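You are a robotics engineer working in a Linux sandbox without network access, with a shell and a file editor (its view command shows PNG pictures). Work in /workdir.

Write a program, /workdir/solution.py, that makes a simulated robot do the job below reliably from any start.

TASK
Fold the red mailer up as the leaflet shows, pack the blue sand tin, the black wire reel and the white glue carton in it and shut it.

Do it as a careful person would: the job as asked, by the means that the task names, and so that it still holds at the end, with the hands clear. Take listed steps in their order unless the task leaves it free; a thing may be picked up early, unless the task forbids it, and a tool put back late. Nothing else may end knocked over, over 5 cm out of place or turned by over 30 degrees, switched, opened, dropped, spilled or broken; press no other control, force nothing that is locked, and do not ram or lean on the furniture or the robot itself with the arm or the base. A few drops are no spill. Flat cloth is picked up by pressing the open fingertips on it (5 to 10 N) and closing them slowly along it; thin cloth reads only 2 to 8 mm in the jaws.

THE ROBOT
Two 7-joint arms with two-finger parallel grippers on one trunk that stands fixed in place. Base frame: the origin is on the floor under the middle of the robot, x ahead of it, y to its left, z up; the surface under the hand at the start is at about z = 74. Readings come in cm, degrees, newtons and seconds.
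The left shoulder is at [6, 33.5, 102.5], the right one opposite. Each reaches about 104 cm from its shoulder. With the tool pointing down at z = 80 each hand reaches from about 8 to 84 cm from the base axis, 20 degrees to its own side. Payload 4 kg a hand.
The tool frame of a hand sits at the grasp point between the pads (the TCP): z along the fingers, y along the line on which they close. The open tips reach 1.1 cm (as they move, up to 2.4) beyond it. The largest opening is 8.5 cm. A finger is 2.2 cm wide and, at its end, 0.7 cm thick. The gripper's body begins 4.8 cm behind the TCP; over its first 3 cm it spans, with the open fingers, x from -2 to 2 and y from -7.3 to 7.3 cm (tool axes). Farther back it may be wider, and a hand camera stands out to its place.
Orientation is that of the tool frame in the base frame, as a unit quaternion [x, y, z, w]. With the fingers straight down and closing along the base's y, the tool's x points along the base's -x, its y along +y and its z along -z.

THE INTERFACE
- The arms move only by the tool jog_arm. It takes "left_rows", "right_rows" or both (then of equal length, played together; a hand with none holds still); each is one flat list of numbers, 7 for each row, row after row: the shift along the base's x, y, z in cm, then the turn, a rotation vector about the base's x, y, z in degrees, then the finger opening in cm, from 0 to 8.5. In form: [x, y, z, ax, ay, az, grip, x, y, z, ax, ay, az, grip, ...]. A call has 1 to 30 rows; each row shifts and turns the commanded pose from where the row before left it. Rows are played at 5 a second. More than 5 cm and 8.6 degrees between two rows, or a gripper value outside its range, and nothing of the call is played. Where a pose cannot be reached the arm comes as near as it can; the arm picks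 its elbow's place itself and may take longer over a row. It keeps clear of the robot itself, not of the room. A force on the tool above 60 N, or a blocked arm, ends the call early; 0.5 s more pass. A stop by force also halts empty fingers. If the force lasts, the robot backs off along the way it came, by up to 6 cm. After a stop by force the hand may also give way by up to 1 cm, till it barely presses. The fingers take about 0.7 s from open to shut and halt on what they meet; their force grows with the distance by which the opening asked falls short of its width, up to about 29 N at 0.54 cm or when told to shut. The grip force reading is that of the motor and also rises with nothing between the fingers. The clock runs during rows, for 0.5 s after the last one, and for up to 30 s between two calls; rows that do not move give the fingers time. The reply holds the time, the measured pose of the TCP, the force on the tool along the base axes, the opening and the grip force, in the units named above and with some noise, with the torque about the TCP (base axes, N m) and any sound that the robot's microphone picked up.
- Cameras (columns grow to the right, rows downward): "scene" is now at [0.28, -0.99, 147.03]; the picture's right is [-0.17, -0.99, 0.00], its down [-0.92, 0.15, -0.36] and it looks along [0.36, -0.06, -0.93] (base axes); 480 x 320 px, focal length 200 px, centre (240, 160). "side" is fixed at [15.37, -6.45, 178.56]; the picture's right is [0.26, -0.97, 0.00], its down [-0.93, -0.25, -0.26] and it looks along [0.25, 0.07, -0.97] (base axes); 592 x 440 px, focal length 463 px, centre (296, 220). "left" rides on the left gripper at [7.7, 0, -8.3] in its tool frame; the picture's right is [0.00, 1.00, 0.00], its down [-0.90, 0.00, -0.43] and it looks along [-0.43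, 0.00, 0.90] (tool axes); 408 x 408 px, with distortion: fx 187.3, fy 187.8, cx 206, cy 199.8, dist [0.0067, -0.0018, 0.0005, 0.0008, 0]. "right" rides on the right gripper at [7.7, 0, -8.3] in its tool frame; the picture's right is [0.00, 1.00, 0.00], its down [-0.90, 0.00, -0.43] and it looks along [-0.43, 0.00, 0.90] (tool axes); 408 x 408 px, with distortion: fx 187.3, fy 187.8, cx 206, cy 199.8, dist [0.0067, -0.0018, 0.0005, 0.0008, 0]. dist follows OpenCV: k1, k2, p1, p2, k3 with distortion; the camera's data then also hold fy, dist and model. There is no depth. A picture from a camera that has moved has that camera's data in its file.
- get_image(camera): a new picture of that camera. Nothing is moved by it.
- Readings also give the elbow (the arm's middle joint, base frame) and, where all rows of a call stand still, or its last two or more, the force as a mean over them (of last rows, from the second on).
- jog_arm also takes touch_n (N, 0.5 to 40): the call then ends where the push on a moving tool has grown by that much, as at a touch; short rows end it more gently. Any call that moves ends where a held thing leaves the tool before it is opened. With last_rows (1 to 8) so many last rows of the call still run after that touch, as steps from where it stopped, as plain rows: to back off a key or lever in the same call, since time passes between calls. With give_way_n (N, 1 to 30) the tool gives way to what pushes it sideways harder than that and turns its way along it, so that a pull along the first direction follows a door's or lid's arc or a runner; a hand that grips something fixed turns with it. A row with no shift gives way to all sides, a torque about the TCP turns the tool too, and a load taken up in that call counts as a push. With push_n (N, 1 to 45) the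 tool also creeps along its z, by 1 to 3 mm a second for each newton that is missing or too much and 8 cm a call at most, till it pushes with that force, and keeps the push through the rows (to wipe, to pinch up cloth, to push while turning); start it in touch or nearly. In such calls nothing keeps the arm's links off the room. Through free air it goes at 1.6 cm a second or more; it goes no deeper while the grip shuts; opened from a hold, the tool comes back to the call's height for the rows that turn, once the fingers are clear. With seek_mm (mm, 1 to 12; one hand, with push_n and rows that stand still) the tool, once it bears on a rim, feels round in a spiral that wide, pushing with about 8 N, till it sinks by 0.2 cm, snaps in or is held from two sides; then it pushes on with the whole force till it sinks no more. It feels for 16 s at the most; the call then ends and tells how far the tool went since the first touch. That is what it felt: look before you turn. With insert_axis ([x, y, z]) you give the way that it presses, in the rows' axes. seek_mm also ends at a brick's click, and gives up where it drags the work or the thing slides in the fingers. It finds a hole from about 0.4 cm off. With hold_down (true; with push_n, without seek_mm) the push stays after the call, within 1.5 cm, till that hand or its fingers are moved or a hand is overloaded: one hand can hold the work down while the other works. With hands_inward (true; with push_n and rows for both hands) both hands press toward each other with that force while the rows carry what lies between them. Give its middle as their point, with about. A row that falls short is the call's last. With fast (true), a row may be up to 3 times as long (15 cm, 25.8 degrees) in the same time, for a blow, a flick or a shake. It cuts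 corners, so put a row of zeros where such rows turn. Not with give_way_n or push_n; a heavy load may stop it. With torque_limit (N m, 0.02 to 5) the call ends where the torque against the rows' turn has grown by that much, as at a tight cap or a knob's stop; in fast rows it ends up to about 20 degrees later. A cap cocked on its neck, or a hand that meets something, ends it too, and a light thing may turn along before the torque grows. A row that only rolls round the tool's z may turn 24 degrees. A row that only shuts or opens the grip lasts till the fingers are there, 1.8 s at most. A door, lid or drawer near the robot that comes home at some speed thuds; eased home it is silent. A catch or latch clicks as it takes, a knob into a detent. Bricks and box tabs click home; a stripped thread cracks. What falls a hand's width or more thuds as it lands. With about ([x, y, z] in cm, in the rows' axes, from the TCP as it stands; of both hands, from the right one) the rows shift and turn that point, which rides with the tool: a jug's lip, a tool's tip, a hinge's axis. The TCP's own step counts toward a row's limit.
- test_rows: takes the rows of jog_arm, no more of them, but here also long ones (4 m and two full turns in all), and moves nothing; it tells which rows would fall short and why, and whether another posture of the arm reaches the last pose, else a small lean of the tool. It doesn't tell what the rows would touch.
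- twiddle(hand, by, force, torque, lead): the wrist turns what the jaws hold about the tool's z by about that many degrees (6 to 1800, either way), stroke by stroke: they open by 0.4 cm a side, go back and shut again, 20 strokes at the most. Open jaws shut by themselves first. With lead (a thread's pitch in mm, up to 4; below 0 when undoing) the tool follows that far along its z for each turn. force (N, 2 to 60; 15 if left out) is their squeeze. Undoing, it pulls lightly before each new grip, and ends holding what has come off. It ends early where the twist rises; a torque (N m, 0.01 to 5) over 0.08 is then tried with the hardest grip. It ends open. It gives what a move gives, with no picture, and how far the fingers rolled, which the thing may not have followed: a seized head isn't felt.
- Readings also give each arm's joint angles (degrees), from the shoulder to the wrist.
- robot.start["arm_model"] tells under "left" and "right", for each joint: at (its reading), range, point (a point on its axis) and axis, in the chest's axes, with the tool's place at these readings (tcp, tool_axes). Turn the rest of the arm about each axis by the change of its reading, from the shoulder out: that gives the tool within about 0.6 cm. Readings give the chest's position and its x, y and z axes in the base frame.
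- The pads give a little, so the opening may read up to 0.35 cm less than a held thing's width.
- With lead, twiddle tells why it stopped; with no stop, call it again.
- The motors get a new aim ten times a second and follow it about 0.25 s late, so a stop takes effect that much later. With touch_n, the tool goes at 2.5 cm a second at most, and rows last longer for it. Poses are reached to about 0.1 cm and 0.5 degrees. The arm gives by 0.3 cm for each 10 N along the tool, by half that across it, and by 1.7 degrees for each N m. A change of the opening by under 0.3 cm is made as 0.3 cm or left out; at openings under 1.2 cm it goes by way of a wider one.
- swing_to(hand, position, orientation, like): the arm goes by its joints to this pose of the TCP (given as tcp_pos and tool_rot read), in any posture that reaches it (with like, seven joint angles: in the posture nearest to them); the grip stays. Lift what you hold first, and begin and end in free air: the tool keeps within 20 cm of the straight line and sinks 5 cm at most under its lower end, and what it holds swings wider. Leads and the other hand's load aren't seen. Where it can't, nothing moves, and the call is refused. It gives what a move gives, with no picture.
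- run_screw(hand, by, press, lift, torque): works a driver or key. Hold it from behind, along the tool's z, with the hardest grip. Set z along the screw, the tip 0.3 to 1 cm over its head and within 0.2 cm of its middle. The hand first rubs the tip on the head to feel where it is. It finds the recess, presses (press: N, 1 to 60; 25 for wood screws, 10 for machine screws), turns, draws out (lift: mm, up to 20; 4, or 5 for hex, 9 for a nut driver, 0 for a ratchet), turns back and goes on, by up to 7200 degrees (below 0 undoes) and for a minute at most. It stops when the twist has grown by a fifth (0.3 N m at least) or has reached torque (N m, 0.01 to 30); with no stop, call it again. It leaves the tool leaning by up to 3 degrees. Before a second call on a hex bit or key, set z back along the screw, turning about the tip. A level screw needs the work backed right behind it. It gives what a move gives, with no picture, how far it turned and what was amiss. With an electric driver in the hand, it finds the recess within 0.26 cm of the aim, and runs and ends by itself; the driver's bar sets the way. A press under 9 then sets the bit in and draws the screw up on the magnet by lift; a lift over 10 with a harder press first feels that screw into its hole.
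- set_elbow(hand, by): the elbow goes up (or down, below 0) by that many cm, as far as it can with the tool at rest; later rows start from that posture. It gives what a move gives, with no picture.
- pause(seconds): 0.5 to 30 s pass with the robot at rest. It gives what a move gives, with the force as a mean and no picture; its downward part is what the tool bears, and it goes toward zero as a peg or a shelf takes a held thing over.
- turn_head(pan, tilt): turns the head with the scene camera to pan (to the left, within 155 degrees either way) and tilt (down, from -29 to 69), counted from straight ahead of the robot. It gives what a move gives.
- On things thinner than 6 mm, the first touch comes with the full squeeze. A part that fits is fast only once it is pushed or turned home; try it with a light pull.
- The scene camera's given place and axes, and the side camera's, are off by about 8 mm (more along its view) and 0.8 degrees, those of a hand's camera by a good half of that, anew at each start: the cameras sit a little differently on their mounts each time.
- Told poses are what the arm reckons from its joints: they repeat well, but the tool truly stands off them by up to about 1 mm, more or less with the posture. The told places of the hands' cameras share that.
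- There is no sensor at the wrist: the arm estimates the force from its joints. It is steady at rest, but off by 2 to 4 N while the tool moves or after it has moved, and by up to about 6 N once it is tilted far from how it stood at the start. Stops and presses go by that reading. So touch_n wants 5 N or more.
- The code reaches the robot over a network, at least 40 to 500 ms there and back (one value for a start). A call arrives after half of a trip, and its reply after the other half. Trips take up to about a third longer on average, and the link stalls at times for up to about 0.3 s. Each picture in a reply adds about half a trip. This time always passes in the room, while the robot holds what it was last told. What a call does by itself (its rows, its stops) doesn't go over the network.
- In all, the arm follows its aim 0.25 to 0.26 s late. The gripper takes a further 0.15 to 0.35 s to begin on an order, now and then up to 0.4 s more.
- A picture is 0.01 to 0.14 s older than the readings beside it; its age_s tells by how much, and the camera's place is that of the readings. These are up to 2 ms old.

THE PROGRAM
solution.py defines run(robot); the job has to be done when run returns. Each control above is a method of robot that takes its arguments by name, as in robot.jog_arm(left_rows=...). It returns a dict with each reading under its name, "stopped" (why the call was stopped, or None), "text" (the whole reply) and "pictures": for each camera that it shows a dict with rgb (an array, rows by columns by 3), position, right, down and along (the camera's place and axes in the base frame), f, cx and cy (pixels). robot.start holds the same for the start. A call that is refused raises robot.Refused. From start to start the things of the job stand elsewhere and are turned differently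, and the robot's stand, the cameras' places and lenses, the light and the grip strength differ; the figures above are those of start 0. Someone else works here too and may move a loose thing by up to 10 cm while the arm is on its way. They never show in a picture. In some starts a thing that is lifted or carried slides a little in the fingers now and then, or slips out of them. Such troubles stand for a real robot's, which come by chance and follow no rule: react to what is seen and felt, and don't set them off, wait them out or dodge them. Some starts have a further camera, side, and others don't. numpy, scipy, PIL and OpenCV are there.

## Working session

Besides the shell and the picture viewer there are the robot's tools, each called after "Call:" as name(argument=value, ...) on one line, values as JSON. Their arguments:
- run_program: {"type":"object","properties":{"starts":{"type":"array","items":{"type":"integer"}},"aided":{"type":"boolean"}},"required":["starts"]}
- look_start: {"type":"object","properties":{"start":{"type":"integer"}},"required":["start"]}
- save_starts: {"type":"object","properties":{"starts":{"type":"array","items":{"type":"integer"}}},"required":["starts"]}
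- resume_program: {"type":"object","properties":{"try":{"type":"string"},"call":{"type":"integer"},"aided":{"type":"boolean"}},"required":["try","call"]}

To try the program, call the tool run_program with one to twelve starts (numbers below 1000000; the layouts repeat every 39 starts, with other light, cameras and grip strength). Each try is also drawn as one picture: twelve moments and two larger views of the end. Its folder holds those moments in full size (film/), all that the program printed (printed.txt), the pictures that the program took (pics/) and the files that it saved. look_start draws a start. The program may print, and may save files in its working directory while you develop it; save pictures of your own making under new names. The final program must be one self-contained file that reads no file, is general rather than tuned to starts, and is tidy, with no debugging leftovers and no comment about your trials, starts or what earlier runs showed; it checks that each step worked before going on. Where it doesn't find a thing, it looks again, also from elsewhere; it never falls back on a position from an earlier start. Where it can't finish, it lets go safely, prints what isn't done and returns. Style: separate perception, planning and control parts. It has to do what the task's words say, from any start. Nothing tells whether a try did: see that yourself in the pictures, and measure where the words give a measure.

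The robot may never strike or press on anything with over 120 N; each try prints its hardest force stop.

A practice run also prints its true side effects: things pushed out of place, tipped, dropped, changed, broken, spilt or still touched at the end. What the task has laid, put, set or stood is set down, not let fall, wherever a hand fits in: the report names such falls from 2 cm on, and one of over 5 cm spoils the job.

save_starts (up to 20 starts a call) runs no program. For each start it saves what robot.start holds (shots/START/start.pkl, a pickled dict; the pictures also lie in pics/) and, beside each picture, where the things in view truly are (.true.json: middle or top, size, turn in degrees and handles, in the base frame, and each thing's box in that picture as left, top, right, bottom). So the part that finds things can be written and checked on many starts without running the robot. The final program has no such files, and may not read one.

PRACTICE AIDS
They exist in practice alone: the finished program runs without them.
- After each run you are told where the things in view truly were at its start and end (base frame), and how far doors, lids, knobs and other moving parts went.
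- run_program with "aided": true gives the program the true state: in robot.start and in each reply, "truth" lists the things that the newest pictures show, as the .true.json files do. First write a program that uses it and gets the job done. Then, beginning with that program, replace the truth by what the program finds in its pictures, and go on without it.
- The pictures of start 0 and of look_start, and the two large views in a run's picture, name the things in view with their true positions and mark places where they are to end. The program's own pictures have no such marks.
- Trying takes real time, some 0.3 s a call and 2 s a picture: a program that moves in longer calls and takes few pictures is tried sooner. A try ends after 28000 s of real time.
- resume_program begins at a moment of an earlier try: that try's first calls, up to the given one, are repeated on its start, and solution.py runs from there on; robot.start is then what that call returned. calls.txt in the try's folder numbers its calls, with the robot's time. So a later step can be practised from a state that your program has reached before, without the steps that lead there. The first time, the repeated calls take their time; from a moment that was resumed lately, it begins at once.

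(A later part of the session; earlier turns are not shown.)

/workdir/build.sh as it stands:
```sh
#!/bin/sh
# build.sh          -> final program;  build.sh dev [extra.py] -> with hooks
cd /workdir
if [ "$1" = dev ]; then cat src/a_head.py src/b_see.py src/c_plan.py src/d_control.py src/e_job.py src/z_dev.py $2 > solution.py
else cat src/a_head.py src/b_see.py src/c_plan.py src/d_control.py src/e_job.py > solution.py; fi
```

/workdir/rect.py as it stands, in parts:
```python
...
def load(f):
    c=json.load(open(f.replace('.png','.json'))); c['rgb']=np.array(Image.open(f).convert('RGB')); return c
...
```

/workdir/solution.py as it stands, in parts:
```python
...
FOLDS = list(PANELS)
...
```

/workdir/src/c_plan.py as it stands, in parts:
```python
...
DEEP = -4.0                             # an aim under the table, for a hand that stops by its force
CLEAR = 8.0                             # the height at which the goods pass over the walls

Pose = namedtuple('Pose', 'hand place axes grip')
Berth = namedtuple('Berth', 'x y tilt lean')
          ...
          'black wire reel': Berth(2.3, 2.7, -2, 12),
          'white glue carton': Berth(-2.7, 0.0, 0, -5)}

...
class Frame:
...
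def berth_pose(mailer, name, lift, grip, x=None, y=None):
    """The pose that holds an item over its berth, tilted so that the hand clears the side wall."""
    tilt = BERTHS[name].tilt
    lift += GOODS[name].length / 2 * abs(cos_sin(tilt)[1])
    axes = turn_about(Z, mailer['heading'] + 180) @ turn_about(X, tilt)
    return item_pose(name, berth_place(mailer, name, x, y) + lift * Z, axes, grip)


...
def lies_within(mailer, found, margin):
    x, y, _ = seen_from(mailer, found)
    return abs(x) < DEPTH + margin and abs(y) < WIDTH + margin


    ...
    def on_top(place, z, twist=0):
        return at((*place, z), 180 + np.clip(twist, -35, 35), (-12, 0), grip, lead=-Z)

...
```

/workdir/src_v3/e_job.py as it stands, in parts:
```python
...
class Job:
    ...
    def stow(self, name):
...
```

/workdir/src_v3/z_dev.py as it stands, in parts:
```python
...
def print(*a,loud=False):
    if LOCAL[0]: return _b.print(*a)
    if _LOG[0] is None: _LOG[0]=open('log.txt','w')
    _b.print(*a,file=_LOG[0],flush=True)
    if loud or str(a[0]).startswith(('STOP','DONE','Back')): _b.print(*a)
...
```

```bash
cd /workdir; ./build.sh; wc -l solution.py; sed -n '/^LOOKOUTS/,/def steps/p' solution.py; sed -n '/# -* packing/,$p' solution.py; sed -n '/^def pick_up/,/# -* the lid/p' solution.py
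```

```text
1608 solution.py
LOOKOUTS = ((0, 35), (-70, 25), (50, 40))       # the hands' turn and outward lean, the usual pair first
LEAST_SCORE = 0.35                              # of an item that is taken as found
HAND_ROOM = 7.5                                 # from the mailer to an item that the fingers get round
SIDE_FACING = OTHER                             # the mailer's side next to each hand once it is turned round


class Job:
    """The steps of the job. Each is checked by sight, and repeated where it hasn't worked."""

    def __init__(self, robot):
        self.arms = Arms(robot)
        self.mailer = {'x': 45.0, 'y': 10.0, 'heading': 0.0, **dict.fromkeys(FOLDS, 0.0)}
        self.room, self.views, self.grip_height = None, [], LOW_GRIP
        self.homes, self.stowed = {}, set()

    def steps(self):
    # ------------------------------------------------------------ packing

    def views_from(self, poses):
        views = []
        for pose in poses:
            self.arms.park(pose)
            views.append(self.arms.view(pose.hand))
        return views

    def find_goods(self, name):
        """Looks from one place after another till the item shows free; tells also where its neighbours are."""
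        for spot in search_spots(self.room):
            views = self.views_from(lookout(spot, 'right', outward=lean, distance=27) for lean in (-20, 0))
            region = (self.room.near + 1, self.room.far), (spot['y'] - 24, min(spot['y'] + 20, self.mailer['y'] - 12))
            finds = {item: find_item(views, self.mailer, item, region, 0.2) for item in GOODS}
            finds = {item: found for item, found in finds.items() if found.score > LEAST_SCORE}
            if name in finds and not lies_within(self.mailer, finds[name], HAND_ROOM):
                yield finds.pop(name), [found.place for found in finds.values()]

    def hover_over(self, name):
        """Sees an item from the open hand over it, and returns the pose that takes it; None if it isn't free."""
        for found, neighbours in self.find_goods(name):
            for _ in range(3):
                views = self.views_from(hover_poses(name, found, grasp_turn(name, found, neighbours)))
                before, found = found, find_item(views, self.mailer, name, square_round(found.place, 11), 0.1)
                if found.score < LEAST_SCORE or lies_within(self.mailer, found, HAND_ROOM):
                    break
                if np.hypot(*(found.place - before.place)[:2]) < 1.5:
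                    pose = grasp_pose(name, found, grasp_turn(name, found, neighbours))
                    self.homes.setdefault(name, pose)
                    return pose
        return None

    def in_berth(self, name):
        """The item as last seen, if it lies in its berth."""
        berth = berth_place(self.mailer, name)
        found = match_item(self.views, self.mailer, name, GOODS[name], square_round(berth, 2), 0.15, berth[2])
        return found if found.score > LEAST_SCORE and lies_in_berth(self.mailer, name, found) else None

    def set_down(self, name):
        """Lowers the held item into its berth, and lets go on the floor or at a touch just short of it."""
        if abs(self.arms.opening('right') - GOODS[name].length + 0.08) > 0.3:
            raise Slipped(f'the {name} is not in the hand')
        berth = berth_pose(self.mailer, name, 0, self.arms.aims['right'].grip)
        try:
            self.arms.play(lower(berth))
        except Touched:
            if self.arms.aims['right'].place[2] > berth.place[2] + 1.7:
                raise
        self.arms.play(release(self.mailer, name, self.arms.aims['right']))
        self.stowed.add(name)

    def rescue(self, name):
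        """Gets an item that has fallen into the mailer, or close beside it, to where the fingers can take it."""
        taken = [berth_place(self.mailer, item) for item in self.stowed - {name}]
        found = find_fallen(self.views, self.mailer, name, taken)
        if found.score < LEAST_SCORE:
            raise Trouble(f'the {name} is not found')
        if lies_within(self.mailer, found, 0) or found.shape != GOODS[name]:
            self.with_either_hand(draw_item, name, found)
        else:
            self.bring_to({**self.mailer, 'y': self.mailer['y'] + 10})
            if pose := self.hover_over(name):
                self.arms.play(put_back(name, pose, self.homes[name]))

    def stow(self, name):
        if found := self.in_berth(name):
            self.arms.play(retake(self.mailer, name, found))
        elif pose := self.hover_over(name):
            self.arms.play(fetch(self.mailer, name, pose))
        else:
            return self.rescue(name)
        self.set_down(name)

    def pack(self, name):
        """Packs an item, and sees to it that those packed before it still lie in their berths."""
        def astray():
            return [item for item in GOODS if item in self.stowed | {name}
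                    and not (item in self.stowed and self.in_berth(item))]

        self.grip_height = HIGH_GRIP
        self.achieve(lambda _: self.stow(astray()[0]), {}, lambda: not astray(), packing_place(self.room), tries=10)


def run(robot):
    job = Job(robot)
    steps = job.steps()
    for number, (_, step) in enumerate(steps):
        try:
            step()
        except Trouble as trouble:
            print(f'Stopped: {trouble}. Not done: ' + '; '.join(what for what, _ in steps[number:]))
            with suppress(Trouble):
                job.arms.back_off()
            return
    print('The mailer is folded, packed and shut.')
def pick_up(name, pose, lift):
    shut = pose._replace(grip=GOODS[name].length - 0.5)
    yield Move(raised(pose, 3.5))
    yield Move(pose, step=0.6, touch=12)
    yield Move(shut, wait=0.8)
    yield Move(raised(shut, lift), step=2, laden=True)


def way_in(mailer, name, grip):
    """The way of an item in over the side wall, well away from the lid, to above its berth."""
    return [berth_pose(mailer, name, CLEAR, grip, -2.7, 21), berth_pose(mailer, name, CLEAR, grip, -2.7),
            berth_pose(mailer, name, CLEAR, grip)]


def fetch(mailer, name, pose):
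    """Takes an item from where it lies to above its berth."""
    yield from pick_up(name, pose, berth_pose(mailer, name, CLEAR, 0).place[2] - pose.place[2])
    yield Move(way_in(mailer, name, GOODS[name].length - 0.5), step=3, laden=True)


def retake(mailer, name, found):
    """Lifts an item that has slipped into its berth, so that it can be set down properly."""
    pose = berth_pose(mailer, name, 0, GOODS[name].length + 1.0, *seen_from(mailer, found)[:2])
    yield Move(way_in(mailer, name, pose.grip), step=3)
    yield from pick_up(name, pose, 4)


def lower(pose):
    """Lowers a held item to where it is to stand, ever more slowly, feeling for what lies below."""
    lifts = 4, 3.4, 2.8, 2.2, *np.linspace(1.8, 0, 7)
    yield Move([raised(pose, lift) for lift in lifts], step=1, touch=10, laden=True)


def release(mailer, name, pose):
    free = pose._replace(grip=GOODS[name].length + 0.6)
    yield Move(free, wait=0.6)
    yield Move([raised(free, 4), *way_in(mailer, name, free.grip)[::-1]], step=3)


def put_back(name, pose, home):
    """Takes a fallen item back to where it was first taken from."""
    shut = home._replace(grip=GOODS[name].length - 0.5)
    yield from pick_up(name, pose, 7)
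    yield Move(raised(shut, 6), step=3, laden=True)
    yield from lower(raised(shut, 0.3))
    yield Move(home, wait=0.6)
    yield Move(raised(home, 12))


def seen_from(mailer, found):
    """An item's x and y in the mailer's frame, and by how much it is turned from lying along y."""
    x, y, _ = (found.place - (mailer['x'], mailer['y'], 0)) @ turn_about(Z, mailer['heading'])
    return x, y, 0 if found.shape.round else (found.heading - mailer['heading']) % 180 - 90


def lies_within(mailer, found, margin):
    x, y, _ = seen_from(mailer, found)
    return abs(x) < DEPTH + margin and abs(y) < WIDTH + margin


def lies_in_berth(mailer, name, found):
    x, y, turn = seen_from(mailer, found)
    return np.hypot(x - BERTHS[name].x, y - BERTHS[name].y) < 0.8 and abs(turn) < 12


def draw_item(mailer, hand, name, found):
    """Feels for the top of a fallen item and draws it to its berth; one that stands on end is tipped over."""
    at, berth = Frame(mailer, hand, 1), np.array(BERTHS[name][:2])
    x, y, turn = seen_from(mailer, found)
    if found.shape == GOODS[name]:
        start, grip = np.array([x, np.clip(y, -6, 6)]), 0.0 if found.shape.round else 1.5
        goal = berth + 0.7 * (berth - start) / max(np.linalg.norm(berth - start), 0.7)
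    else:
        way = -1 if 0 < y < WIDTH else 1
        start, goal, grip, turn = (x, y + 0.6 * way), (berth[0], y + 5.5 * way), 0.0, 0

    def on_top(place, z, twist=0):
        return at((*place, z), 180 + np.clip(twist, -35, 35), (-12, 0), grip, lead=-Z)

    yield Move(lookout({**mailer, 'y': mailer['y'] - y - 10 * HANDS[hand]}, OTHER[hand]))
    yield Move([on_top((-2.7, y), 22), on_top(start, 12, turn), on_top(start, 8, turn)], step=3)
    yield bear_down(on_top(start, 2, turn), 9)
    yield Move(on_top(goal, 2), step=0.5, turn=3)
    yield Move([on_top(goal, 12), on_top((-4, y), 20)], step=2)


# ---------------------------------------------------------------- the lid
```

```bash
cd /workdir; python - <<'E'
import glob,pickle,numpy as np,re
# displacement of goods on the board between looks, in all aided runs
for d in sorted(glob.glob('runs/0[234]*_start*')):
    if d[5:8] in('042','043','044','045') : continue
    F=sorted(glob.glob(d+'/*item.pkl')); first={}; rep=set()
    for f in F[::1]:
        raws,rest,T,SEEN=pickle.load(open(f,'rb'))
        for n in('blue sand tin','black wire reel','white glue carton'):
            if n in T and n in SEEN:
                c=np.array(T[n]['centre']); first.setdefault(n,c); m=rest[0]
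                if 1.5<np.hypot(*(c-first[n])[:2]) and abs(c[1]-m['y'])>10 and n not in rep:
                    rep.add(n); print(d[5:],n,first[n],'->',c,'box y',round(m['y']-c[1],1),'board',T.get('refill goods board',{}).get('centre'),'slip' if 'lost their hold' in open(d+'/log.txt').read() else '')
E
```

```text
027_start41 black wire reel [ 63.9 -22.3  76.3] -> [ 60.6 -22.5  76.3] box y 23.6 board [63.5, -22.4, 74.5] 
031_start16 black wire reel [ 39.6 -34.7  76.3] -> [ 51.7 -13.   75.3] box y 21.3 board [39.3, -34.6, 74.5] slip
035_start135 black wire reel [ 44.7 -26.3  76.3] -> [ 51.1 -26.   76.3] box y 35.4 board [45.1, -26.2, 74.5] 
040_start150 black wire reel [ 41.2 -21.8  76.3] -> [ 42.4 -19.1  76.3] box y 29.4 board [41.2, -21.4, 74.5] 
041_start192 white glue carton [ 37.  -29.9  76.3] -> [ 40.  -29.1  76.3] box y 37.4 board [44.4, -30.2, 74.5] 
046_start177 black wire reel [ 43.5 -19.9  76.3] -> [ 43.8 -21.4  76.3] box y 33.4 board [43.9, -19.8, 74.5] slip
046_start177 white glue carton [ 36.5 -20.9  76.3] -> [52.1 -1.  75.3] box y 13.0 board [43.9, -19.8, 74.5] slip
046_start195 black wire reel [ 34.3 -25.4  76.3] -> [ 41.8 -19.1  75.8] box y 31.0 board [34.4, -25.0, 74.5] slip
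```

```bash
cd /workdir; python - <<'E'
def sub(p,a,b):
    s=open(p).read(); assert s.count(a)==1,(p,a,s.count(a)); open(p,'w').write(s.replace(a,b))
p='src/c_plan.py'
sub(p,"CLEAR = 8.0                             # the height at which the goods pass over the walls\n",
"CLEAR = 8.0                             # the height at which the goods pass over the walls\nLANE = -2.7                             # the x along which they do so, well away from the lid\n")
sub(p,"Berth(-2.7, 0.0, 0, -5)","Berth(LANE, 0.0, 0, -5)")
sub(p,'"""The way of an item in over the side wall, well away from the lid, to above its berth."""','"""The way of an item in over the side wall, to above its berth."""')
sub(p,"grip, -2.7, 21), berth_pose(mailer, name, CLEAR, grip, -2.7),","grip, LANE, 21), berth_pose(mailer, name, CLEAR, grip, LANE),")
sub(p,"(berth[0], y + 5.5 * way)","(LANE, y + 5.5 * way)")
sub(p,"on_top((-2.7, y), 22)","on_top((LANE, y), 22)")
sub(p,"def lies_within(mailer, found, margin):\n",'def lies_within(mailer, found, margin):\n    """Whether an item lies in the mailer, or within a margin round it."""\n')
p='src/e_job.py'
sub(p,"**dict.fromkeys(FOLDS, 0.0)}\n","**dict.fromkeys(FOLDS, 0.0)}      # where to look first\n")
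sub(p,"        self.homes, self.stowed = {}, set()\n","        self.homes, self.stowed = {}, set()         # where the goods were taken from, and which are set down\n")
sub(p,"    def stow(self, name):\n",'    def stow(self, name):\n        """Sets an item down in its berth; one that can\'t be taken where it lies is only rescued."""\n')
E
./build.sh; python lint.py; awk 'length>120' solution.py; grep -n -i "truth\|open(\|pickle\|start[0-9]\|trial\b.*run\|debug" solution.py; python -c "import ast;ast.parse(open('solution.py').read())"; cp solution.py final_v3.py; rm -rf src_v3; cp -r src src_v3; md5sum solution.py
```

```text
unused def run
b8d4adedcacb8f98387e9b9bc4f44ac7  solution.py
```

Call:
run_program(starts=[243,244,245,246,247,248,249,250,251,252])

```text
start 243: the program ran to its end; ended at 779 s after 339 calls; force stops 0; side effects: none; picture: runs/047_start243/film.png
truly, at the start (base frame, cm): red mailer middle [35.8, 6.2, 74.1], turned -101.0 degrees; blue sand tin middle [44.9, -22.1, 76.5], turned 95.0 degrees; red mailer inside top [36.2, 6.1, 74.3], turned -101.0 degrees; black wire reel middle [37.4, -22.8, 76.3], turned 95.0 degrees; white glue carton middle [30.3, -23.4, 76.3], turned 95.0 degrees; refill goods board middle [37.8, -22.7, 74.5], turned 95.0 degrees; red mailer back wall middle [44.2, 4.5, 74.1], turned to -0.0 degrees (shut 90.0, open 0.0); red mailer left back ear middle [46.3, 15.8, 74.1], turned to 0.0 degrees (shut 90.0, open 0.0); red mailer left lid wing middle [54.5, 13.0, 74.1], turned to 0.0 degrees (shut 90.0, open 0.0); red mailer lid middle [52.4, 2.9, 74.1], turned to -0.0 degrees (shut 90.0, open 0.0); red mailer left outer wall middle [38.2, 18.2, 74.1], turned to -0.0 degrees (shut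 90.0, open 0.0); red mailer left wall top middle [38.8, 21.4, 74.1], turned to 0.0 degrees (shut 90.0, open 0.0); red mailer left inner wall middle [39.4, 24.5, 74.1], turned to 0.0 degrees (shut 90.0, open 0.0); red mailer right back ear middle [41.8, -6.7, 74.1], turned to 0.0 degrees (shut 90.0, open 0.0); red mailer front wall middle [27.4, 7.9, 74.1], turned to 0.0 degrees (shut 90.0, open 0.0); red mailer left front ear middle [29.8, 19.1, 74.1], turned to -0.0 degrees (shut 90.0, open 0.0)
truly, at the end (base frame, cm): red mailer middle [49.1, 11.9, 74.1], turned -180.0 degrees; blue sand tin middle [45.1, 9.2, 75.8], turned 166.0 degrees; red mailer inside top [49.1, 11.5, 74.3], turned -180.0 degrees; black wire reel middle [51.7, 9.4, 75.6], turned 166.0 degrees; white glue carton middle [49.0, 14.4, 75.6], turned -179.0 degrees; red mailer back wall middle [49.1, 6.3, 77.1], turned to 91.2 degrees (shut 90.0, open 0.0); red mailer front wall middle [49.0, 17.6, 77.0], turned to 89.2 degrees (shut 90.0, open 0.0); red mailer tuck flap middle [49.0, 17.3, 76.9], turned to 88.3 degrees (shut 90.0, open 0.0); red mailer lid middle [49.1, 11.8, 79.7], turned to 91.2 degrees (shut 90.0, open 0.0); red mailer left wall top middle [58.1, 11.9, 80.0], turned to 89.1 degrees (shut 90.0, open 0.0); red mailer right wall top middle [40.0, 11.8, 80.0], turned to 88.2 degrees (shut 90.0, open 0.0); red mailer left back ear middle [58.1, 8.8, 76.9], turned to 89.5 degrees (shut 90.0, open 0.0); red mailer right back ear middle [40.1, 8.7, 76.9], turned to 89.5 degrees (shut 90.0, open 0.0); red mailer left front ear middle [58.1, 15.1, 77.0], turned to 89.5 degrees (shut 90.0, open 0.0); red mailer right front ear middle [40.0, 15.0, 77.0], turned to 89.5 degrees (shut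 90.0, open 0.0); red mailer left lid wing middle [57.3, 11.9, 77.6], turned to 88.9 degrees (shut 90.0, open 0.0)
truly, parts that move: red mailer back wall turns from 90 (shut) to 0 (open) degrees: -0 at the start, -0 to 161.1 on the way, 91.2 at the end; red mailer left back ear turns from 90 (shut) to 0 (open) degrees: 0 at the start, -74.5 to 153 on the way, 89.5 at the end; red mailer left lid wing turns from 90 (shut) to 0 (open) degrees: 0 at the start, 0 to 153.2 on the way, 88.9 at the end; red mailer lid turns from 90 (shut) to 0 (open) degrees: -0 at the start, -13 to 91.2 on the way, 91.2 at the end; red mailer left outer wall turns from 90 (shut) to 0 (open) degrees: -0 at the start, -0 to 90.5 on the way, 89.5 at the end; red mailer left wall top turns from 90 (shut) to 0 (open) degrees: 0 at the start, 0 to 99 on the way, 89.1 at the end; red mailer left inner wall turns from 90 (shut) to 0 (open) degrees: 0 at the start, 0 to 111 on the way, 90.2 at the end; red mailer right back ear turns from 90 (shut) to 0 (open) degrees: 0 at the start, -74.5 to 150.9 on the way, 89.5 at the end
The mailer is folded, packed and shut.

start 244: the program ran to its end; ended at 789 s after 336 calls; force stops 0; side effects: none; picture: runs/047_start244/film.png
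truly, at the start (base frame, cm): red mailer middle [39.2, 12.2, 74.1], turned -70.0 degrees; blue sand tin middle [44.9, -20.6, 76.5], turned 64.0 degrees; red mailer inside top [39.6, 12.3, 74.3], turned -70.0 degrees; black wire reel middle [38.1, -17.2, 76.3], turned 64.0 degrees; white glue carton middle [31.7, -14.1, 76.3], turned 64.0 degrees; refill goods board middle [38.4, -17.4, 74.5], turned 64.0 degrees; red mailer back wall middle [47.3, 15.2, 74.1], turned to -0.0 degrees (shut 90.0, open 0.0); red mailer left back ear middle [43.2, 25.9, 74.1], turned to 0.0 degrees (shut 90.0, open 0.0); red mailer right back ear middle [51.1, 4.3, 74.1], turned to 0.0 degrees (shut 90.0, open 0.0); red mailer lid middle [55.1, 18.1, 74.1], turned to -0.0 degrees (shut 90.0, open 0.0); red mailer left outer wall middle [35.0, 23.7, 74.1], turned to -0.0 degrees (shut 90.0, open 0.0); red mailer right outer wall middle [43.5, 0.7, 74.1], turned to -0.0 degrees (shut 90.0, open 0.0); red mailer right inner wall middle [45.7, -5.3, 74.1], turned to 0.0 degrees (shut 90.0, open 0.0); red mailer front wall middle [31.3, 9.2, 74.1], turned to 0.0 degrees (shut 90.0, open 0.0); red mailer left lid wing middle [51.6, 27.8, 74.1], turned to 0.0 degrees (shut 90.0, open 0.0); red mailer right lid wing middle [58.8, 8.4, 74.1], turned to 0.0 degrees (shut 90.0, open 0.0)
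truly, at the end (base frame, cm): red mailer middle [48.9, 15.9, 74.1], turned 180.0 degrees; blue sand tin middle [44.6, 13.5, 75.8], turned 135.0 degrees; red mailer inside top [48.9, 15.5, 74.3], turned 180.0 degrees; black wire reel middle [51.4, 13.4, 75.6], turned 134.0 degrees; white glue carton middle [48.8, 18.5, 75.6], turned -180.0 degrees; red mailer back wall middle [48.9, 10.3, 77.1], turned to 91.2 degrees (shut 90.0, open 0.0); red mailer front wall middle [49.0, 21.6, 77.0], turned to 89.2 degrees (shut 90.0, open 0.0); red mailer tuck flap middle [48.9, 21.3, 76.9], turned to 88.4 degrees (shut 90.0, open 0.0); red mailer lid middle [48.9, 15.9, 79.7], turned to 91.2 degrees (shut 90.0, open 0.0); red mailer left wall top middle [57.9, 15.9, 80.0], turned to 88.8 degrees (shut 90.0, open 0.0); red mailer right wall top middle [39.9, 16.0, 79.9], turned to 91.5 degrees (shut 90.0, open 0.0); red mailer right front ear middle [39.9, 19.2, 77.0], turned to 89.5 degrees (shut 90.0, open 0.0); red mailer left back ear middle [57.9, 12.8, 76.9], turned to 89.5 degrees (shut 90.0, open 0.0); red mailer left front ear middle [57.9, 19.1, 77.0], turned to 89.5 degrees (shut 90.0, open 0.0); red mailer right back ear middle [39.9, 12.9, 76.9], turned to 89.5 degrees (shut 90.0, open 0.0); red mailer left lid wing middle [57.1, 15.8, 77.6], turned to 89.6 degrees (shut 90.0, open 0.0)
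truly, parts that move: red mailer back wall turns from 90 (shut) to 0 (open) degrees: -0 at the start, -0 to 161.1 on the way, 91.2 at the end; red mailer left back ear turns from 90 (shut) to 0 (open) degrees: 0 at the start, -74.5 to 152 on the way, 89.5 at the end; red mailer right back ear turns from 90 (shut) to 0 (open) degrees: 0 at the start, -74.5 to 151.9 on the way, 89.5 at the end; red mailer lid turns from 90 (shut) to 0 (open) degrees: -0 at the start, -13 to 91.2 on the way, 91.2 at the end; red mailer left outer wall turns from 90 (shut) to 0 (open) degrees: -0 at the start, -0 to 90.5 on the way, 89.5 at the end; red mailer right outer wall turns from 90 (shut) to 0 (open) degrees: -0 at the start, -0.2 to 90.5 on the way, 89.5 at the end; red mailer right inner wall turns from 90 (shut) to 0 (open) degrees: 0 at the start, 0 to 106.7 on the way, 87.8 at the end; red mailer front wall turns from 90 (shut) to 0 (open) degrees: 0 at the start, 0 to 161.7 on the way, 89.2 at the end
The mailer is folded, packed and shut.

start 245: the program ran to its end; ended at 740 s after 329 calls; force stops 0; side effects: none; picture: runs/047_start245/film.png
truly, at the start (base frame, cm): red mailer middle [34.1, 13.3, 74.1], turned -72.0 degrees; blue sand tin middle [32.2, -17.6, 76.5], turned -88.0 degrees; red mailer inside top [34.5, 13.5, 74.3], turned -72.0 degrees; black wire reel middle [39.8, -17.4, 76.3], turned -88.0 degrees; white glue carton middle [46.9, -17.2, 76.3], turned -88.0 degrees; red mailer lid middle [50.2, 18.6, 74.1], turned to -0.0 degrees (shut 90.0, open 0.0); refill goods board middle [39.4, -17.4, 74.5], turned -88.0 degrees; red mailer left lid wing middle [47.1, 28.5, 74.1], turned to 0.0 degrees (shut 90.0, open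 0.0); red mailer tuck flap middle [57.9, 21.1, 74.1], turned to -0.0 degrees (shut 90.0, open 0.0); red mailer back wall middle [42.3, 16.0, 74.1], turned to -0.0 degrees (shut 90.0, open 0.0); red mailer left back ear middle [38.5, 26.9, 74.1], turned to 0.0 degrees (shut 90.0, open 0.0); red mailer right lid wing middle [53.6, 8.9, 74.1], turned to 0.0 degrees (shut 90.0, open 0.0); red mailer right inner wall middle [40.0, -4.4, 74.1], turned to 0.0 degrees (shut 90.0, open 0.0); red mailer right back ear middle [45.7, 5.1, 74.1], turned to 0.0 degrees (shut 90.0, open 0.0); mailer leaflet middle [75.3, 12.9, 87.3], turned -91.0 degrees; red mailer left outer wall middle [30.3, 25.0, 74.1], turned to -0.0 degrees (shut 90.0, open 0.0)
truly, at the end (base frame, cm): red mailer middle [49.1, 12.9, 74.1], turned -179.0 degrees; blue sand tin middle [44.9, 10.3, 75.8], turned -17.0 degrees; red mailer inside top [49.1, 12.5, 74.3], turned -179.0 degrees; black wire reel middle [51.6, 10.3, 75.6], turned -18.0 degrees; white glue carton middle [48.9, 15.4, 75.6], turned 2.0 degrees; red mailer back wall middle [49.2, 7.3, 77.1], turned to 91.2 degrees (shut 90.0, open 0.0); red mailer front wall middle [49.1, 18.6, 77.0], turned to 89.2 degrees (shut 90.0, open 0.0); red mailer tuck flap middle [49.1, 18.2, 76.9], turned to 88.3 degrees (shut 90.0, open 0.0); red mailer lid middle [49.1, 12.8, 79.7], turned to 91.2 degrees (shut 90.0, open 0.0); red mailer left wall top middle [58.1, 13.0, 80.0], turned to 89.7 degrees (shut 90.0, open 0.0); red mailer right wall top middle [40.1, 12.7, 79.9], turned to 90.9 degrees (shut 90.0, open 0.0); red mailer left front ear middle [58.1, 16.2, 77.0], turned to 89.5 degrees (shut 90.0, open 0.0); red mailer left back ear middle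 [58.2, 9.9, 76.9], turned to 89.5 degrees (shut 90.0, open 0.0); red mailer right back ear middle [40.2, 9.6, 76.9], turned to 89.5 degrees (shut 90.0, open 0.0); red mailer right front ear middle [40.1, 15.9, 77.0], turned to 89.5 degrees (shut 90.0, open 0.0); red mailer left lid wing middle [57.3, 12.9, 77.6], turned to 89.8 degrees (shut 90.0, open 0.0)
truly, parts that move: red mailer lid turns from 90 (shut) to 0 (open) degrees: -0 at the start, -10.7 to 91.2 on the way, 91.2 at the end; red mailer left lid wing turns from 90 (shut) to 0 (open) degrees: 0 at the start, 0 to 155.3 on the way, 89.8 at the end; red mailer tuck flap turns from 90 (shut) to 0 (open) degrees: -0 at the start, -0 to 112.7 on the way, 88.3 at the end; red mailer back wall turns from 90 (shut) to 0 (open) degrees: -0 at the start, -0.1 to 159.8 on the way, 91.2 at the end; red mailer left back ear turns from 90 (shut) to 0 (open) degrees: 0 at the start, -70.2 to 150.8 on the way, 89.5 at the end; red mailer right lid wing turns from 90 (shut) to 0 (open) degrees: 0 at the start, -3.9 to 154.2 on the way, 89 at the end; red mailer right inner wall turns from 90 (shut) to 0 (open) degrees: 0 at the start, 0 to 108.9 on the way, 88.4 at the end; red mailer right back ear turns from 90 (shut) to 0 (open) degrees: 0 at the start, -70.2 to 151.8 on the way, 89.5 at the end
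Backing off: the fingers lost their hold
The mailer is folded, packed and shut.

start 246: the program ran to its end; ended at 887 s after 351 calls; force stops 1, the hardest at 60 N; side effects: none; picture: runs/047_start246/film.png
truly, at the start (base frame, cm): red mailer middle [45.3, 14.0, 74.1], turned -73.0 degrees; blue sand tin middle [44.6, -16.2, 76.5], turned 152.0 degrees; red mailer inside top [45.7, 14.1, 74.3], turned -73.0 degrees; black wire reel middle [41.0, -22.9, 76.3], turned 152.0 degrees; white glue carton middle [37.6, -29.1, 76.3], turned 152.0 degrees; refill goods board middle [41.2, -22.5, 74.5], turned 152.0 degrees; red mailer right inner wall middle [50.7, -3.9, 74.1], turned to 0.0 degrees (shut 90.0, open 0.0); red mailer front wall middle [37.2, 11.5, 74.1], turned to 0.0 degrees (shut 90.0, open 0.0); red mailer left outer wall middle [41.8, 25.7, 74.1], turned to -0.0 degrees (shut 90.0, open 0.0); red mailer back wall middle [53.5, 16.4, 74.1], turned to -0.0 degrees (shut 90.0, open 0.0); red mailer left front ear middle [34.0, 22.5, 74.1], turned to -0.0 degrees (shut 90.0, open 0.0); red mailer right wall top middle [49.8, -0.9, 74.1], turned to 0.0 degrees (shut 90.0, open 0.0); red mailer left wall top middle [40.9, 28.8, 74.1], turned to 0.0 degrees (shut 90.0, open 0.0); red mailer left back ear middle [50.1, 27.4, 74.1], turned to 0.0 degrees (shut 90.0, open 0.0); red mailer right outer wall middle [48.9, 2.2, 74.1], turned to -0.0 degrees (shut 90.0, open 0.0); red mailer right front ear middle [40.6, 0.5, 74.1], turned to -0.0 degrees (shut 90.0, open 0.0)
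truly, at the end (base frame, cm): red mailer middle [49.1, 13.3, 74.1], turned -180.0 degrees; blue sand tin middle [45.0, 10.7, 75.8], turned -137.0 degrees; red mailer inside top [49.1, 12.9, 74.3], turned -180.0 degrees; black wire reel middle [51.7, 10.6, 75.6], turned -138.0 degrees; white glue carton middle [49.2, 15.7, 75.6], turned -179.0 degrees; red mailer back wall middle [49.1, 7.7, 77.1], turned to 91.2 degrees (shut 90.0, open 0.0); red mailer front wall middle [49.1, 19.0, 77.0], turned to 89.2 degrees (shut 90.0, open 0.0); red mailer tuck flap middle [49.1, 18.7, 76.9], turned to 88.4 degrees (shut 90.0, open 0.0); red mailer lid middle [49.1, 13.2, 79.7], turned to 91.2 degrees (shut 90.0, open 0.0); red mailer left wall top middle [58.1, 13.3, 80.0], turned to 89.1 degrees (shut 90.0, open 0.0); red mailer right wall top middle [40.1, 13.3, 79.9], turned to 92.3 degrees (shut 90.0, open 0.0); red mailer left front ear middle [58.1, 16.5, 77.0], turned to 89.5 degrees (shut 90.0, open 0.0); red mailer left back ear middle [58.1, 10.2, 76.9], turned to 89.5 degrees (shut 90.0, open 0.0); red mailer right back ear middle [40.1, 10.2, 76.9], turned to 89.5 degrees (shut 90.0, open 0.0); red mailer right front ear middle [40.1, 16.5, 77.0], turned to 89.5 degrees (shut 90.0, open 0.0); red mailer left lid wing middle [57.2, 13.2, 77.6], turned to 92.0 degrees (shut 90.0, open 0.0)
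truly, parts that move: red mailer right inner wall turns from 90 (shut) to 0 (open) degrees: 0 at the start, -0.1 to 109.1 on the way, 87 at the end; red mailer front wall turns from 90 (shut) to 0 (open) degrees: 0 at the start, 0 to 161.6 on the way, 89.2 at the end; red mailer left outer wall turns from 90 (shut) to 0 (open) degrees: -0 at the start, -0 to 90.5 on the way, 89.5 at the end; red mailer back wall turns from 90 (shut) to 0 (open) degrees: -0 at the start, -0 to 162.4 on the way, 91.2 at the end; red mailer left front ear turns from 90 (shut) to 0 (open) degrees: -0 at the start, -78.9 to 144.9 on the way, 89.5 at the end; red mailer right wall top turns from 90 (shut) to 0 (open) degrees: 0 at the start, -0.1 to 99.2 on the way, 92.3 at the end; red mailer left wall top turns from 90 (shut) to 0 (open) degrees: 0 at the start, -0.1 to 99.2 on the way, 89.1 at the end; red mailer left back ear turns from 90 (shut) to 0 (open) degrees: 0 at the start, -78.7 to 152.5 on the way, 89.5 at the end
Backing off: stopped in row 14 (left hand): the force on the tool passed its limit at 60 N (the readings are from after the stop); the commanded pose is now the measured one
The mailer is folded, packed and shut.

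start 247: the program ran to its end; ended at 818 s after 338 calls; force stops 0; side effects: none; picture: runs/047_start247/film.png
truly, at the start (base frame, cm): red mailer middle [31.9, 16.1, 74.1], turned -92.0 degrees; blue sand tin middle [33.5, -12.9, 76.5], turned 178.0 degrees; red mailer inside top [32.3, 16.1, 74.3], turned -92.0 degrees; black wire reel middle [33.3, -20.5, 76.3], turned 178.0 degrees; white glue carton middle [33.1, -27.6, 76.3], turned 178.0 degrees; red mailer lid middle [48.8, 15.5, 74.1], turned to -0.0 degrees (shut 90.0, open 0.0); red mailer left lid wing middle [49.2, 25.8, 74.1], turned to 0.0 degrees (shut 90.0, open 0.0); red mailer tuck flap middle [56.8, 15.3, 74.1], turned to -0.0 degrees (shut 90.0, open 0.0); red mailer back wall middle [40.4, 15.8, 74.1], turned to -0.0 degrees (shut 90.0, open 0.0); red mailer left back ear middle [40.7, 27.3, 74.1], turned to 0.0 degrees (shut 90.0, open 0.0); red mailer right lid wing middle [48.6, 5.2, 74.1], turned to 0.0 degrees (shut 90.0, open 0.0); mailer leaflet middle [75.6, 12.6, 87.3], turned -91.0 degrees; red mailer right back ear middle [39.9, 4.3, 74.1], turned to 0.0 degrees (shut 90.0, open 0.0); refill goods board middle [33.3, -20.1, 74.5], turned 178.0 degrees; red mailer left outer wall middle [32.3, 28.3, 74.1], turned to -0.0 degrees (shut 90.0, open 0.0); red mailer left wall top middle [32.4, 31.6, 74.1], turned to 0.0 degrees (shut 90.0, open 0.0)
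truly, at the end (base frame, cm): red mailer middle [48.9, 15.8, 74.1], turned -180.0 degrees; blue sand tin middle [45.1, 13.1, 75.8], turned -120.0 degrees; red mailer inside top [48.9, 15.4, 74.3], turned -180.0 degrees; black wire reel middle [51.7, 13.1, 75.6], turned -132.0 degrees; white glue carton middle [49.0, 18.3, 75.6], turned 1.0 degrees; red mailer front wall middle [48.9, 21.5, 77.0], turned to 89.2 degrees (shut 90.0, open 0.0); red mailer back wall middle [48.9, 10.2, 77.1], turned to 91.3 degrees (shut 90.0, open 0.0); red mailer tuck flap middle [48.9, 21.2, 76.9], turned to 88.4 degrees (shut 90.0, open 0.0); red mailer lid middle [48.9, 15.8, 79.7], turned to 91.2 degrees (shut 90.0, open 0.0); red mailer left wall top middle [57.9, 15.8, 80.0], turned to 86.7 degrees (shut 90.0, open 0.0); red mailer right wall top middle [39.9, 15.8, 79.9], turned to 90.6 degrees (shut 90.0, open 0.0); red mailer left front ear middle [57.9, 19.0, 77.0], turned to 89.5 degrees (shut 90.0, open 0.0); red mailer right front ear middle [39.9, 19.0, 77.0], turned to 89.5 degrees (shut 90.0, open 0.0); red mailer right back ear middle [39.9, 12.7, 76.9], turned to 89.5 degrees (shut 90.0, open 0.0); red mailer left back ear middle [57.9, 12.7, 76.9], turned to 89.5 degrees (shut 90.0, open 0.0); red mailer left lid wing middle [57.1, 15.8, 77.6], turned to 89.6 degrees (shut 90.0, open 0.0)
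truly, parts that move: red mailer lid turns from 90 (shut) to 0 (open) degrees: -0 at the start, -13.7 to 91.2 on the way, 91.2 at the end; red mailer left lid wing turns from 90 (shut) to 0 (open) degrees: 0 at the start, 0 to 154 on the way, 89.6 at the end; red mailer tuck flap turns from 90 (shut) to 0 (open) degrees: -0 at the start, -0.3 to 113.8 on the way, 88.4 at the end; red mailer back wall turns from 90 (shut) to 0 (open) degrees: -0 at the start, -0.1 to 161.5 on the way, 91.3 at the end; red mailer left back ear turns from 90 (shut) to 0 (open) degrees: 0 at the start, -75.6 to 152.6 on the way, 89.5 at the end; red mailer right lid wing turns from 90 (shut) to 0 (open) degrees: 0 at the start, -3.3 to 154.7 on the way, 89.9 at the end; red mailer right back ear turns from 90 (shut) to 0 (open) degrees: 0 at the start, -75.6 to 153.1 on the way, 89.5 at the end; red mailer left outer wall turns from 90 (shut) to 0 (open) degrees: -0 at the start, -0 to 90.5 on the way, 89.5 at the end
The mailer is folded, packed and shut.

start 248: the program ran to its end; ended at 846 s after 340 calls; force stops 0; side effects: none; picture: runs/047_start248/film.png
truly, at the start (base frame, cm): red mailer middle [44.3, 15.8, 74.1], turned -86.0 degrees; blue sand tin middle [42.4, -14.3, 76.5], turned 173.0 degrees; red mailer inside top [44.7, 15.9, 74.3], turned -86.0 degrees; black wire reel middle [41.5, -21.8, 76.3], turned 173.0 degrees; white glue carton middle [40.7, -28.9, 76.3], turned 173.0 degrees; red mailer back wall middle [52.9, 16.4, 74.1], turned to -0.0 degrees (shut 90.0, open 0.0); red mailer lid middle [61.2, 16.9, 74.1], turned to -0.0 degrees (shut 90.0, open 0.0); red mailer left back ear middle [52.0, 27.8, 74.1], turned to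 0.0 degrees (shut 90.0, open 0.0); red mailer right back ear middle [53.5, 4.9, 74.1], turned to 0.0 degrees (shut 90.0, open 0.0); red mailer left outer wall middle [43.5, 28.1, 74.1], turned to -0.0 degrees (shut 90.0, open 0.0); red mailer left lid wing middle [60.7, 27.2, 74.1], turned to 0.0 degrees (shut 90.0, open 0.0); red mailer right lid wing middle [62.0, 6.6, 74.1], turned to 0.0 degrees (shut 90.0, open 0.0); red mailer right outer wall middle [45.1, 3.6, 74.1], turned to -0.0 degrees (shut 90.0, open 0.0); red mailer front wall middle [35.8, 15.3, 74.1], turned to 0.0 degrees (shut 90.0, open 0.0); red mailer left wall top middle [43.3, 31.3, 74.1], turned to 0.0 degrees (shut 90.0, open 0.0); refill goods board middle [41.6, -21.4, 74.5], turned 173.0 degrees
truly, at the end (base frame, cm): red mailer middle [49.3, 14.6, 74.1], turned 180.0 degrees; red mailer inside top [49.3, 14.2, 74.3], turned 180.0 degrees; black wire reel middle [52.0, 11.9, 75.6], turned -137.0 degrees; white glue carton middle [49.4, 17.2, 75.6], turned 179.0 degrees; red mailer front wall middle [49.3, 20.3, 77.0], turned to 89.2 degrees (shut 90.0, open 0.0); red mailer back wall middle [49.3, 9.0, 77.1], turned to 91.2 degrees (shut 90.0, open 0.0); red mailer tuck flap middle [49.3, 20.0, 76.9], turned to 88.4 degrees (shut 90.0, open 0.0); red mailer lid middle [49.3, 14.6, 79.7], turned to 91.2 degrees (shut 90.0, open 0.0); red mailer left wall top middle [58.3, 14.6, 80.0], turned to 86.0 degrees (shut 90.0, open 0.0); red mailer right wall top middle [40.3, 14.6, 80.0], turned to 89.6 degrees (shut 90.0, open 0.0); red mailer left front ear middle [58.3, 17.8, 77.0], turned to 89.5 degrees (shut 90.0, open 0.0); red mailer right front ear middle [40.3, 17.8, 77.0], turned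 to 89.5 degrees (shut 90.0, open 0.0); red mailer left back ear middle [58.3, 11.5, 76.9], turned to 89.5 degrees (shut 90.0, open 0.0); red mailer right back ear middle [40.3, 11.5, 76.9], turned to 89.5 degrees (shut 90.0, open 0.0); red mailer left lid wing middle [57.5, 14.5, 77.6], turned to 89.0 degrees (shut 90.0, open 0.0); red mailer right lid wing middle [41.0, 14.6, 77.6], turned to 89.0 degrees (shut 90.0, open 0.0)
truly, parts that move: red mailer back wall turns from 90 (shut) to 0 (open) degrees: -0 at the start, -0 to 162 on the way, 91.2 at the end; red mailer lid turns from 90 (shut) to 0 (open) degrees: -0 at the start, -14.7 to 91.2 on the way, 91.2 at the end; red mailer left back ear turns from 90 (shut) to 0 (open) degrees: 0 at the start, -77.5 to 154.3 on the way, 89.5 at the end; red mailer right back ear turns from 90 (shut) to 0 (open) degrees: 0 at the start, -77.5 to 151.8 on the way, 89.5 at the end; red mailer left outer wall turns from 90 (shut) to 0 (open) degrees: -0 at the start, -0.5 to 90.5 on the way, 89.5 at the end; red mailer left lid wing turns from 90 (shut) to 0 (open) degrees: 0 at the start, 0 to 151.3 on the way, 89 at the end; red mailer right lid wing turns from 90 (shut) to 0 (open) degrees: 0 at the start, -3.8 to 153 on the way, 89 at the end; red mailer right outer wall turns from 90 (shut) to 0 (open) degrees: -0 at the start, -0.2 to 90.5 on the way, 89.5 at the end
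The mailer is folded, packed and shut.

start 249: the program ran to its end; ended at 883 s after 354 calls; force stops 1, the hardest at 60 N; side effects: none; picture: runs/047_start249/film.png
truly, at the start (base frame, cm): red mailer middle [53.4, 11.8, 74.1], turned -70.0 degrees; blue sand tin middle [47.9, -15.6, 76.5], turned -174.0 degrees; red mailer inside top [53.8, 11.9, 74.3], turned -70.0 degrees; black wire reel middle [48.7, -23.2, 76.3], turned -174.0 degrees; white glue carton middle [49.5, -30.2, 76.3], turned -174.0 degrees; red mailer front wall middle [45.4, 8.9, 74.1], turned to 0.0 degrees (shut 90.0, open 0.0); red mailer back wall middle [61.5, 14.6, 74.1], turned to -0.0 degrees (shut 90.0, open 0.0); red mailer right outer wall middle [57.6, 0.2, 74.1], turned to -0.0 degrees (shut 90.0, open 0.0); refill goods board middle [48.7, -22.8, 74.5], turned -174.0 degrees; red mailer left outer wall middle [49.3, 23.3, 74.1], turned to -0.0 degrees (shut 90.0, open 0.0); red mailer right front ear middle [49.4, -1.9, 74.1], turned to -0.0 degrees (shut 90.0, open 0.0); red mailer right back ear middle [65.2, 3.8, 74.1], turned to 0.0 degrees (shut 90.0, open 0.0); red mailer right wall top middle [58.6, -2.8, 74.1], turned to 0.0 degrees (shut 90.0, open 0.0); red mailer left front ear middle [41.7, 19.8, 74.1], turned to -0.0 degrees (shut 90.0, open 0.0); red mailer left back ear middle [57.5, 25.4, 74.1], turned to 0.0 degrees (shut 90.0, open 0.0); red mailer left wall top middle [48.2, 26.4, 74.1], turned to 0.0 degrees (shut 90.0, open 0.0)
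truly, at the end (base frame, cm): red mailer middle [49.5, 13.6, 74.1], turned 180.0 degrees; blue sand tin middle [45.5, 11.1, 75.8], turned -135.0 degrees; red mailer inside top [49.5, 13.2, 74.3], turned 180.0 degrees; black wire reel middle [52.1, 11.0, 75.6], turned -135.0 degrees; white glue carton middle [49.4, 16.1, 75.6], turned 179.0 degrees; red mailer front wall middle [49.5, 19.3, 77.0], turned to 89.2 degrees (shut 90.0, open 0.0); red mailer back wall middle [49.5, 8.0, 77.1], turned to 91.2 degrees (shut 90.0, open 0.0); red mailer tuck flap middle [49.5, 19.0, 76.9], turned to 88.4 degrees (shut 90.0, open 0.0); red mailer lid middle [49.5, 13.6, 79.7], turned to 91.2 degrees (shut 90.0, open 0.0); red mailer right wall top middle [40.5, 13.7, 79.9], turned to 92.9 degrees (shut 90.0, open 0.0); red mailer left wall top middle [58.5, 13.6, 80.0], turned to 90.4 degrees (shut 90.0, open 0.0); red mailer left front ear middle [58.5, 16.8, 77.0], turned to 89.5 degrees (shut 90.0, open 0.0); red mailer left back ear middle [58.5, 10.5, 76.9], turned to 89.5 degrees (shut 90.0, open 0.0); red mailer right back ear middle [40.5, 10.6, 76.9], turned to 89.5 degrees (shut 90.0, open 0.0); red mailer left lid wing middle [57.7, 13.5, 77.6], turned to 88.9 degrees (shut 90.0, open 0.0); red mailer right lid wing middle [41.3, 13.6, 77.6], turned to 89.4 degrees (shut 90.0, open 0.0)
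truly, parts that move: red mailer front wall turns from 90 (shut) to 0 (open) degrees: 0 at the start, 0 to 161.5 on the way, 89.2 at the end; red mailer back wall turns from 90 (shut) to 0 (open) degrees: -0 at the start, -0 to 162.2 on the way, 91.2 at the end; red mailer right outer wall turns from 90 (shut) to 0 (open) degrees: -0 at the start, -0.2 to 90.6 on the way, 89.5 at the end; red mailer left outer wall turns from 90 (shut) to 0 (open) degrees: -0 at the start, -0.1 to 90.5 on the way, 89.5 at the end; red mailer right front ear turns from 90 (shut) to 0 (open) degrees: -0 at the start, -78.9 to 144.8 on the way, 89.5 at the end; red mailer right back ear turns from 90 (shut) to 0 (open) degrees: 0 at the start, -77.9 to 151.7 on the way, 89.5 at the end; red mailer right wall top turns from 90 (shut) to 0 (open) degrees: 0 at the start, -0.1 to 94.9 on the way, 92.9 at the end; red mailer left front ear turns from 90 (shut) to 0 (open) degrees: -0 at the start, -78.9 to 145.7 on the way, 89.5 at the end
Backing off: stopped in row 11 (left hand): the force on the tool passed its limit at 60 N (the readings are from after the stop); the commanded pose is now the measured one
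The mailer is folded, packed and shut.

start 250: the program ran to its end; ended at 828 s after 341 calls; force stops 0; side effects: none; picture: runs/047_start250/film.png
truly, at the start (base frame, cm): red mailer middle [39.6, 1.0, 74.1], turned -67.0 degrees; blue sand tin middle [32.7, -31.6, 76.5], turned -114.0 degrees; red mailer inside top [40.0, 1.1, 74.3], turned -67.0 degrees; black wire reel middle [39.6, -34.7, 76.3], turned -114.0 degrees; white glue carton middle [46.1, -37.6, 76.3], turned -114.0 degrees; red mailer front wall middle [31.8, -2.4, 74.1], turned to 0.0 degrees (shut 90.0, open 0.0); red mailer back wall middle [47.5, 4.4, 74.1], turned to -0.0 degrees (shut 90.0, open 0.0); red mailer right outer wall middle [44.5, -10.3, 74.1], turned to -0.0 degrees (shut 90.0, open 0.0); red mailer left outer wall middle [34.7, 12.2, 74.1], turned to -0.0 degrees (shut 90.0, open 0.0); red mailer right front ear middle [36.4, -12.9, 74.1], turned to -0.0 degrees (shut 90.0, open 0.0); red mailer left front ear middle [27.3, 8.1, 74.1], turned to -0.0 degrees (shut 90.0, open 0.0); red mailer right wall top middle [45.8, -13.2, 74.1], turned to 0.0 degrees (shut 90.0, open 0.0); red mailer right back ear middle [51.9, -6.2, 74.1], turned to 0.0 degrees (shut 90.0, open 0.0); red mailer left back ear middle [42.7, 14.8, 74.1], turned to 0.0 degrees (shut 90.0, open 0.0); red mailer left wall top middle [33.4, 15.2, 74.1], turned to 0.0 degrees (shut 90.0, open 0.0); red mailer right inner wall middle [47.0, -16.2, 74.1], turned to 0.0 degrees (shut 90.0, open 0.0)
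truly, at the end (base frame, cm): red mailer middle [48.8, 12.0, 74.1], turned -179.0 degrees; blue sand tin middle [44.7, 9.3, 75.8], turned -43.0 degrees; red mailer inside top [48.8, 11.6, 74.3], turned -179.0 degrees; black wire reel middle [51.5, 9.3, 75.6], turned -43.0 degrees; white glue carton middle [48.7, 14.6, 75.6], turned 2.0 degrees; red mailer back wall middle [48.9, 6.4, 77.1], turned to 91.1 degrees (shut 90.0, open 0.0); red mailer front wall middle [48.7, 17.7, 77.0], turned to 89.3 degrees (shut 90.0, open 0.0); red mailer tuck flap middle [48.7, 17.4, 76.9], turned to 88.2 degrees (shut 90.0, open 0.0); red mailer lid middle [48.8, 12.0, 79.7], turned to 91.3 degrees (shut 90.0, open 0.0); red mailer left wall top middle [57.9, 12.2, 80.0], turned to 88.8 degrees (shut 90.0, open 0.0); red mailer right wall top middle [39.8, 11.9, 79.9], turned to 93.0 degrees (shut 90.0, open 0.0); red mailer left front ear middle [57.8, 15.4, 76.9], turned to 89.5 degrees (shut 90.0, open 0.0); red mailer right back ear middle [39.9, 8.8, 76.9], turned to 89.5 degrees (shut 90.0, open 0.0); red mailer left back ear middle [57.9, 9.1, 76.9], turned to 89.5 degrees (shut 90.0, open 0.0); red mailer left lid wing middle [57.1, 12.1, 77.6], turned to 88.9 degrees (shut 90.0, open 0.0); red mailer right lid wing middle [40.7, 11.8, 77.6], turned to 90.5 degrees (shut 90.0, open 0.0)
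truly, parts that move: red mailer front wall turns from 90 (shut) to 0 (open) degrees: 0 at the start, 0 to 161.9 on the way, 89.3 at the end; red mailer back wall turns from 90 (shut) to 0 (open) degrees: -0 at the start, -0.2 to 162.7 on the way, 91.1 at the end; red mailer right outer wall turns from 90 (shut) to 0 (open) degrees: -0 at the start, -0.2 to 90.5 on the way, 89.5 at the end; red mailer left outer wall turns from 90 (shut) to 0 (open) degrees: -0 at the start, -0 to 90.5 on the way, 89.5 at the end; red mailer right front ear turns from 90 (shut) to 0 (open) degrees: -0 at the start, -78.9 to 146.8 on the way, 89.5 at the end; red mailer left front ear turns from 90 (shut) to 0 (open) degrees: -0 at the start, -78.9 to 146 on the way, 89.5 at the end; red mailer right wall top turns from 90 (shut) to 0 (open) degrees: 0 at the start, 0 to 99.4 on the way, 93 at the end; red mailer right back ear turns from 90 (shut) to 0 (open) degrees: 0 at the start, -78.8 to 155.1 on the way, 89.5 at the end
The mailer is folded, packed and shut.

start 251: the program ran to its end; ended at 722 s after 324 calls; force stops 0; side effects: none; picture: runs/047_start251/film.png
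truly, at the start (base frame, cm): red mailer middle [52.2, 8.0, 74.1], turned -120.0 degrees; blue sand tin middle [46.8, -29.3, 76.5], turned -46.0 degrees; red mailer inside top [52.5, 7.7, 74.3], turned -120.0 degrees; black wire reel middle [52.3, -24.0, 76.3], turned -46.0 degrees; white glue carton middle [57.4, -19.1, 76.3], turned -46.0 degrees; red mailer front wall middle [44.8, 12.2, 74.1], turned to 0.0 degrees (shut 90.0, open 0.0); red mailer left outer wall middle [58.3, 18.5, 74.1], turned to -0.0 degrees (shut 90.0, open 0.0); red mailer back wall middle [59.6, 3.6, 74.1], turned to -0.0 degrees (shut 90.0, open 0.0); red mailer left front ear middle [50.7, 22.1, 74.1], turned to -0.0 degrees (shut 90.0, open 0.0); red mailer left back ear middle [65.2, 13.6, 74.1], turned to 0.0 degrees (shut 90.0, open 0.0); red mailer left wall top middle [60.0, 21.3, 74.1], turned to 0.0 degrees (shut 90.0, open 0.0); red mailer right outer wall middle [46.0, -2.6, 74.1], turned to -0.0 degrees (shut 90.0, open 0.0); red mailer left inner wall middle [61.6, 24.1, 74.1], turned to 0.0 degrees (shut 90.0, open 0.0); red mailer right front ear middle [39.1, 2.3, 74.1], turned to -0.0 degrees (shut 90.0, open 0.0); red mailer right back ear middle [53.7, -6.2, 74.1], turned to 0.0 degrees (shut 90.0, open 0.0); red mailer lid middle [66.8, -0.6, 74.1], turned to -0.0 degrees (shut 90.0, open 0.0)
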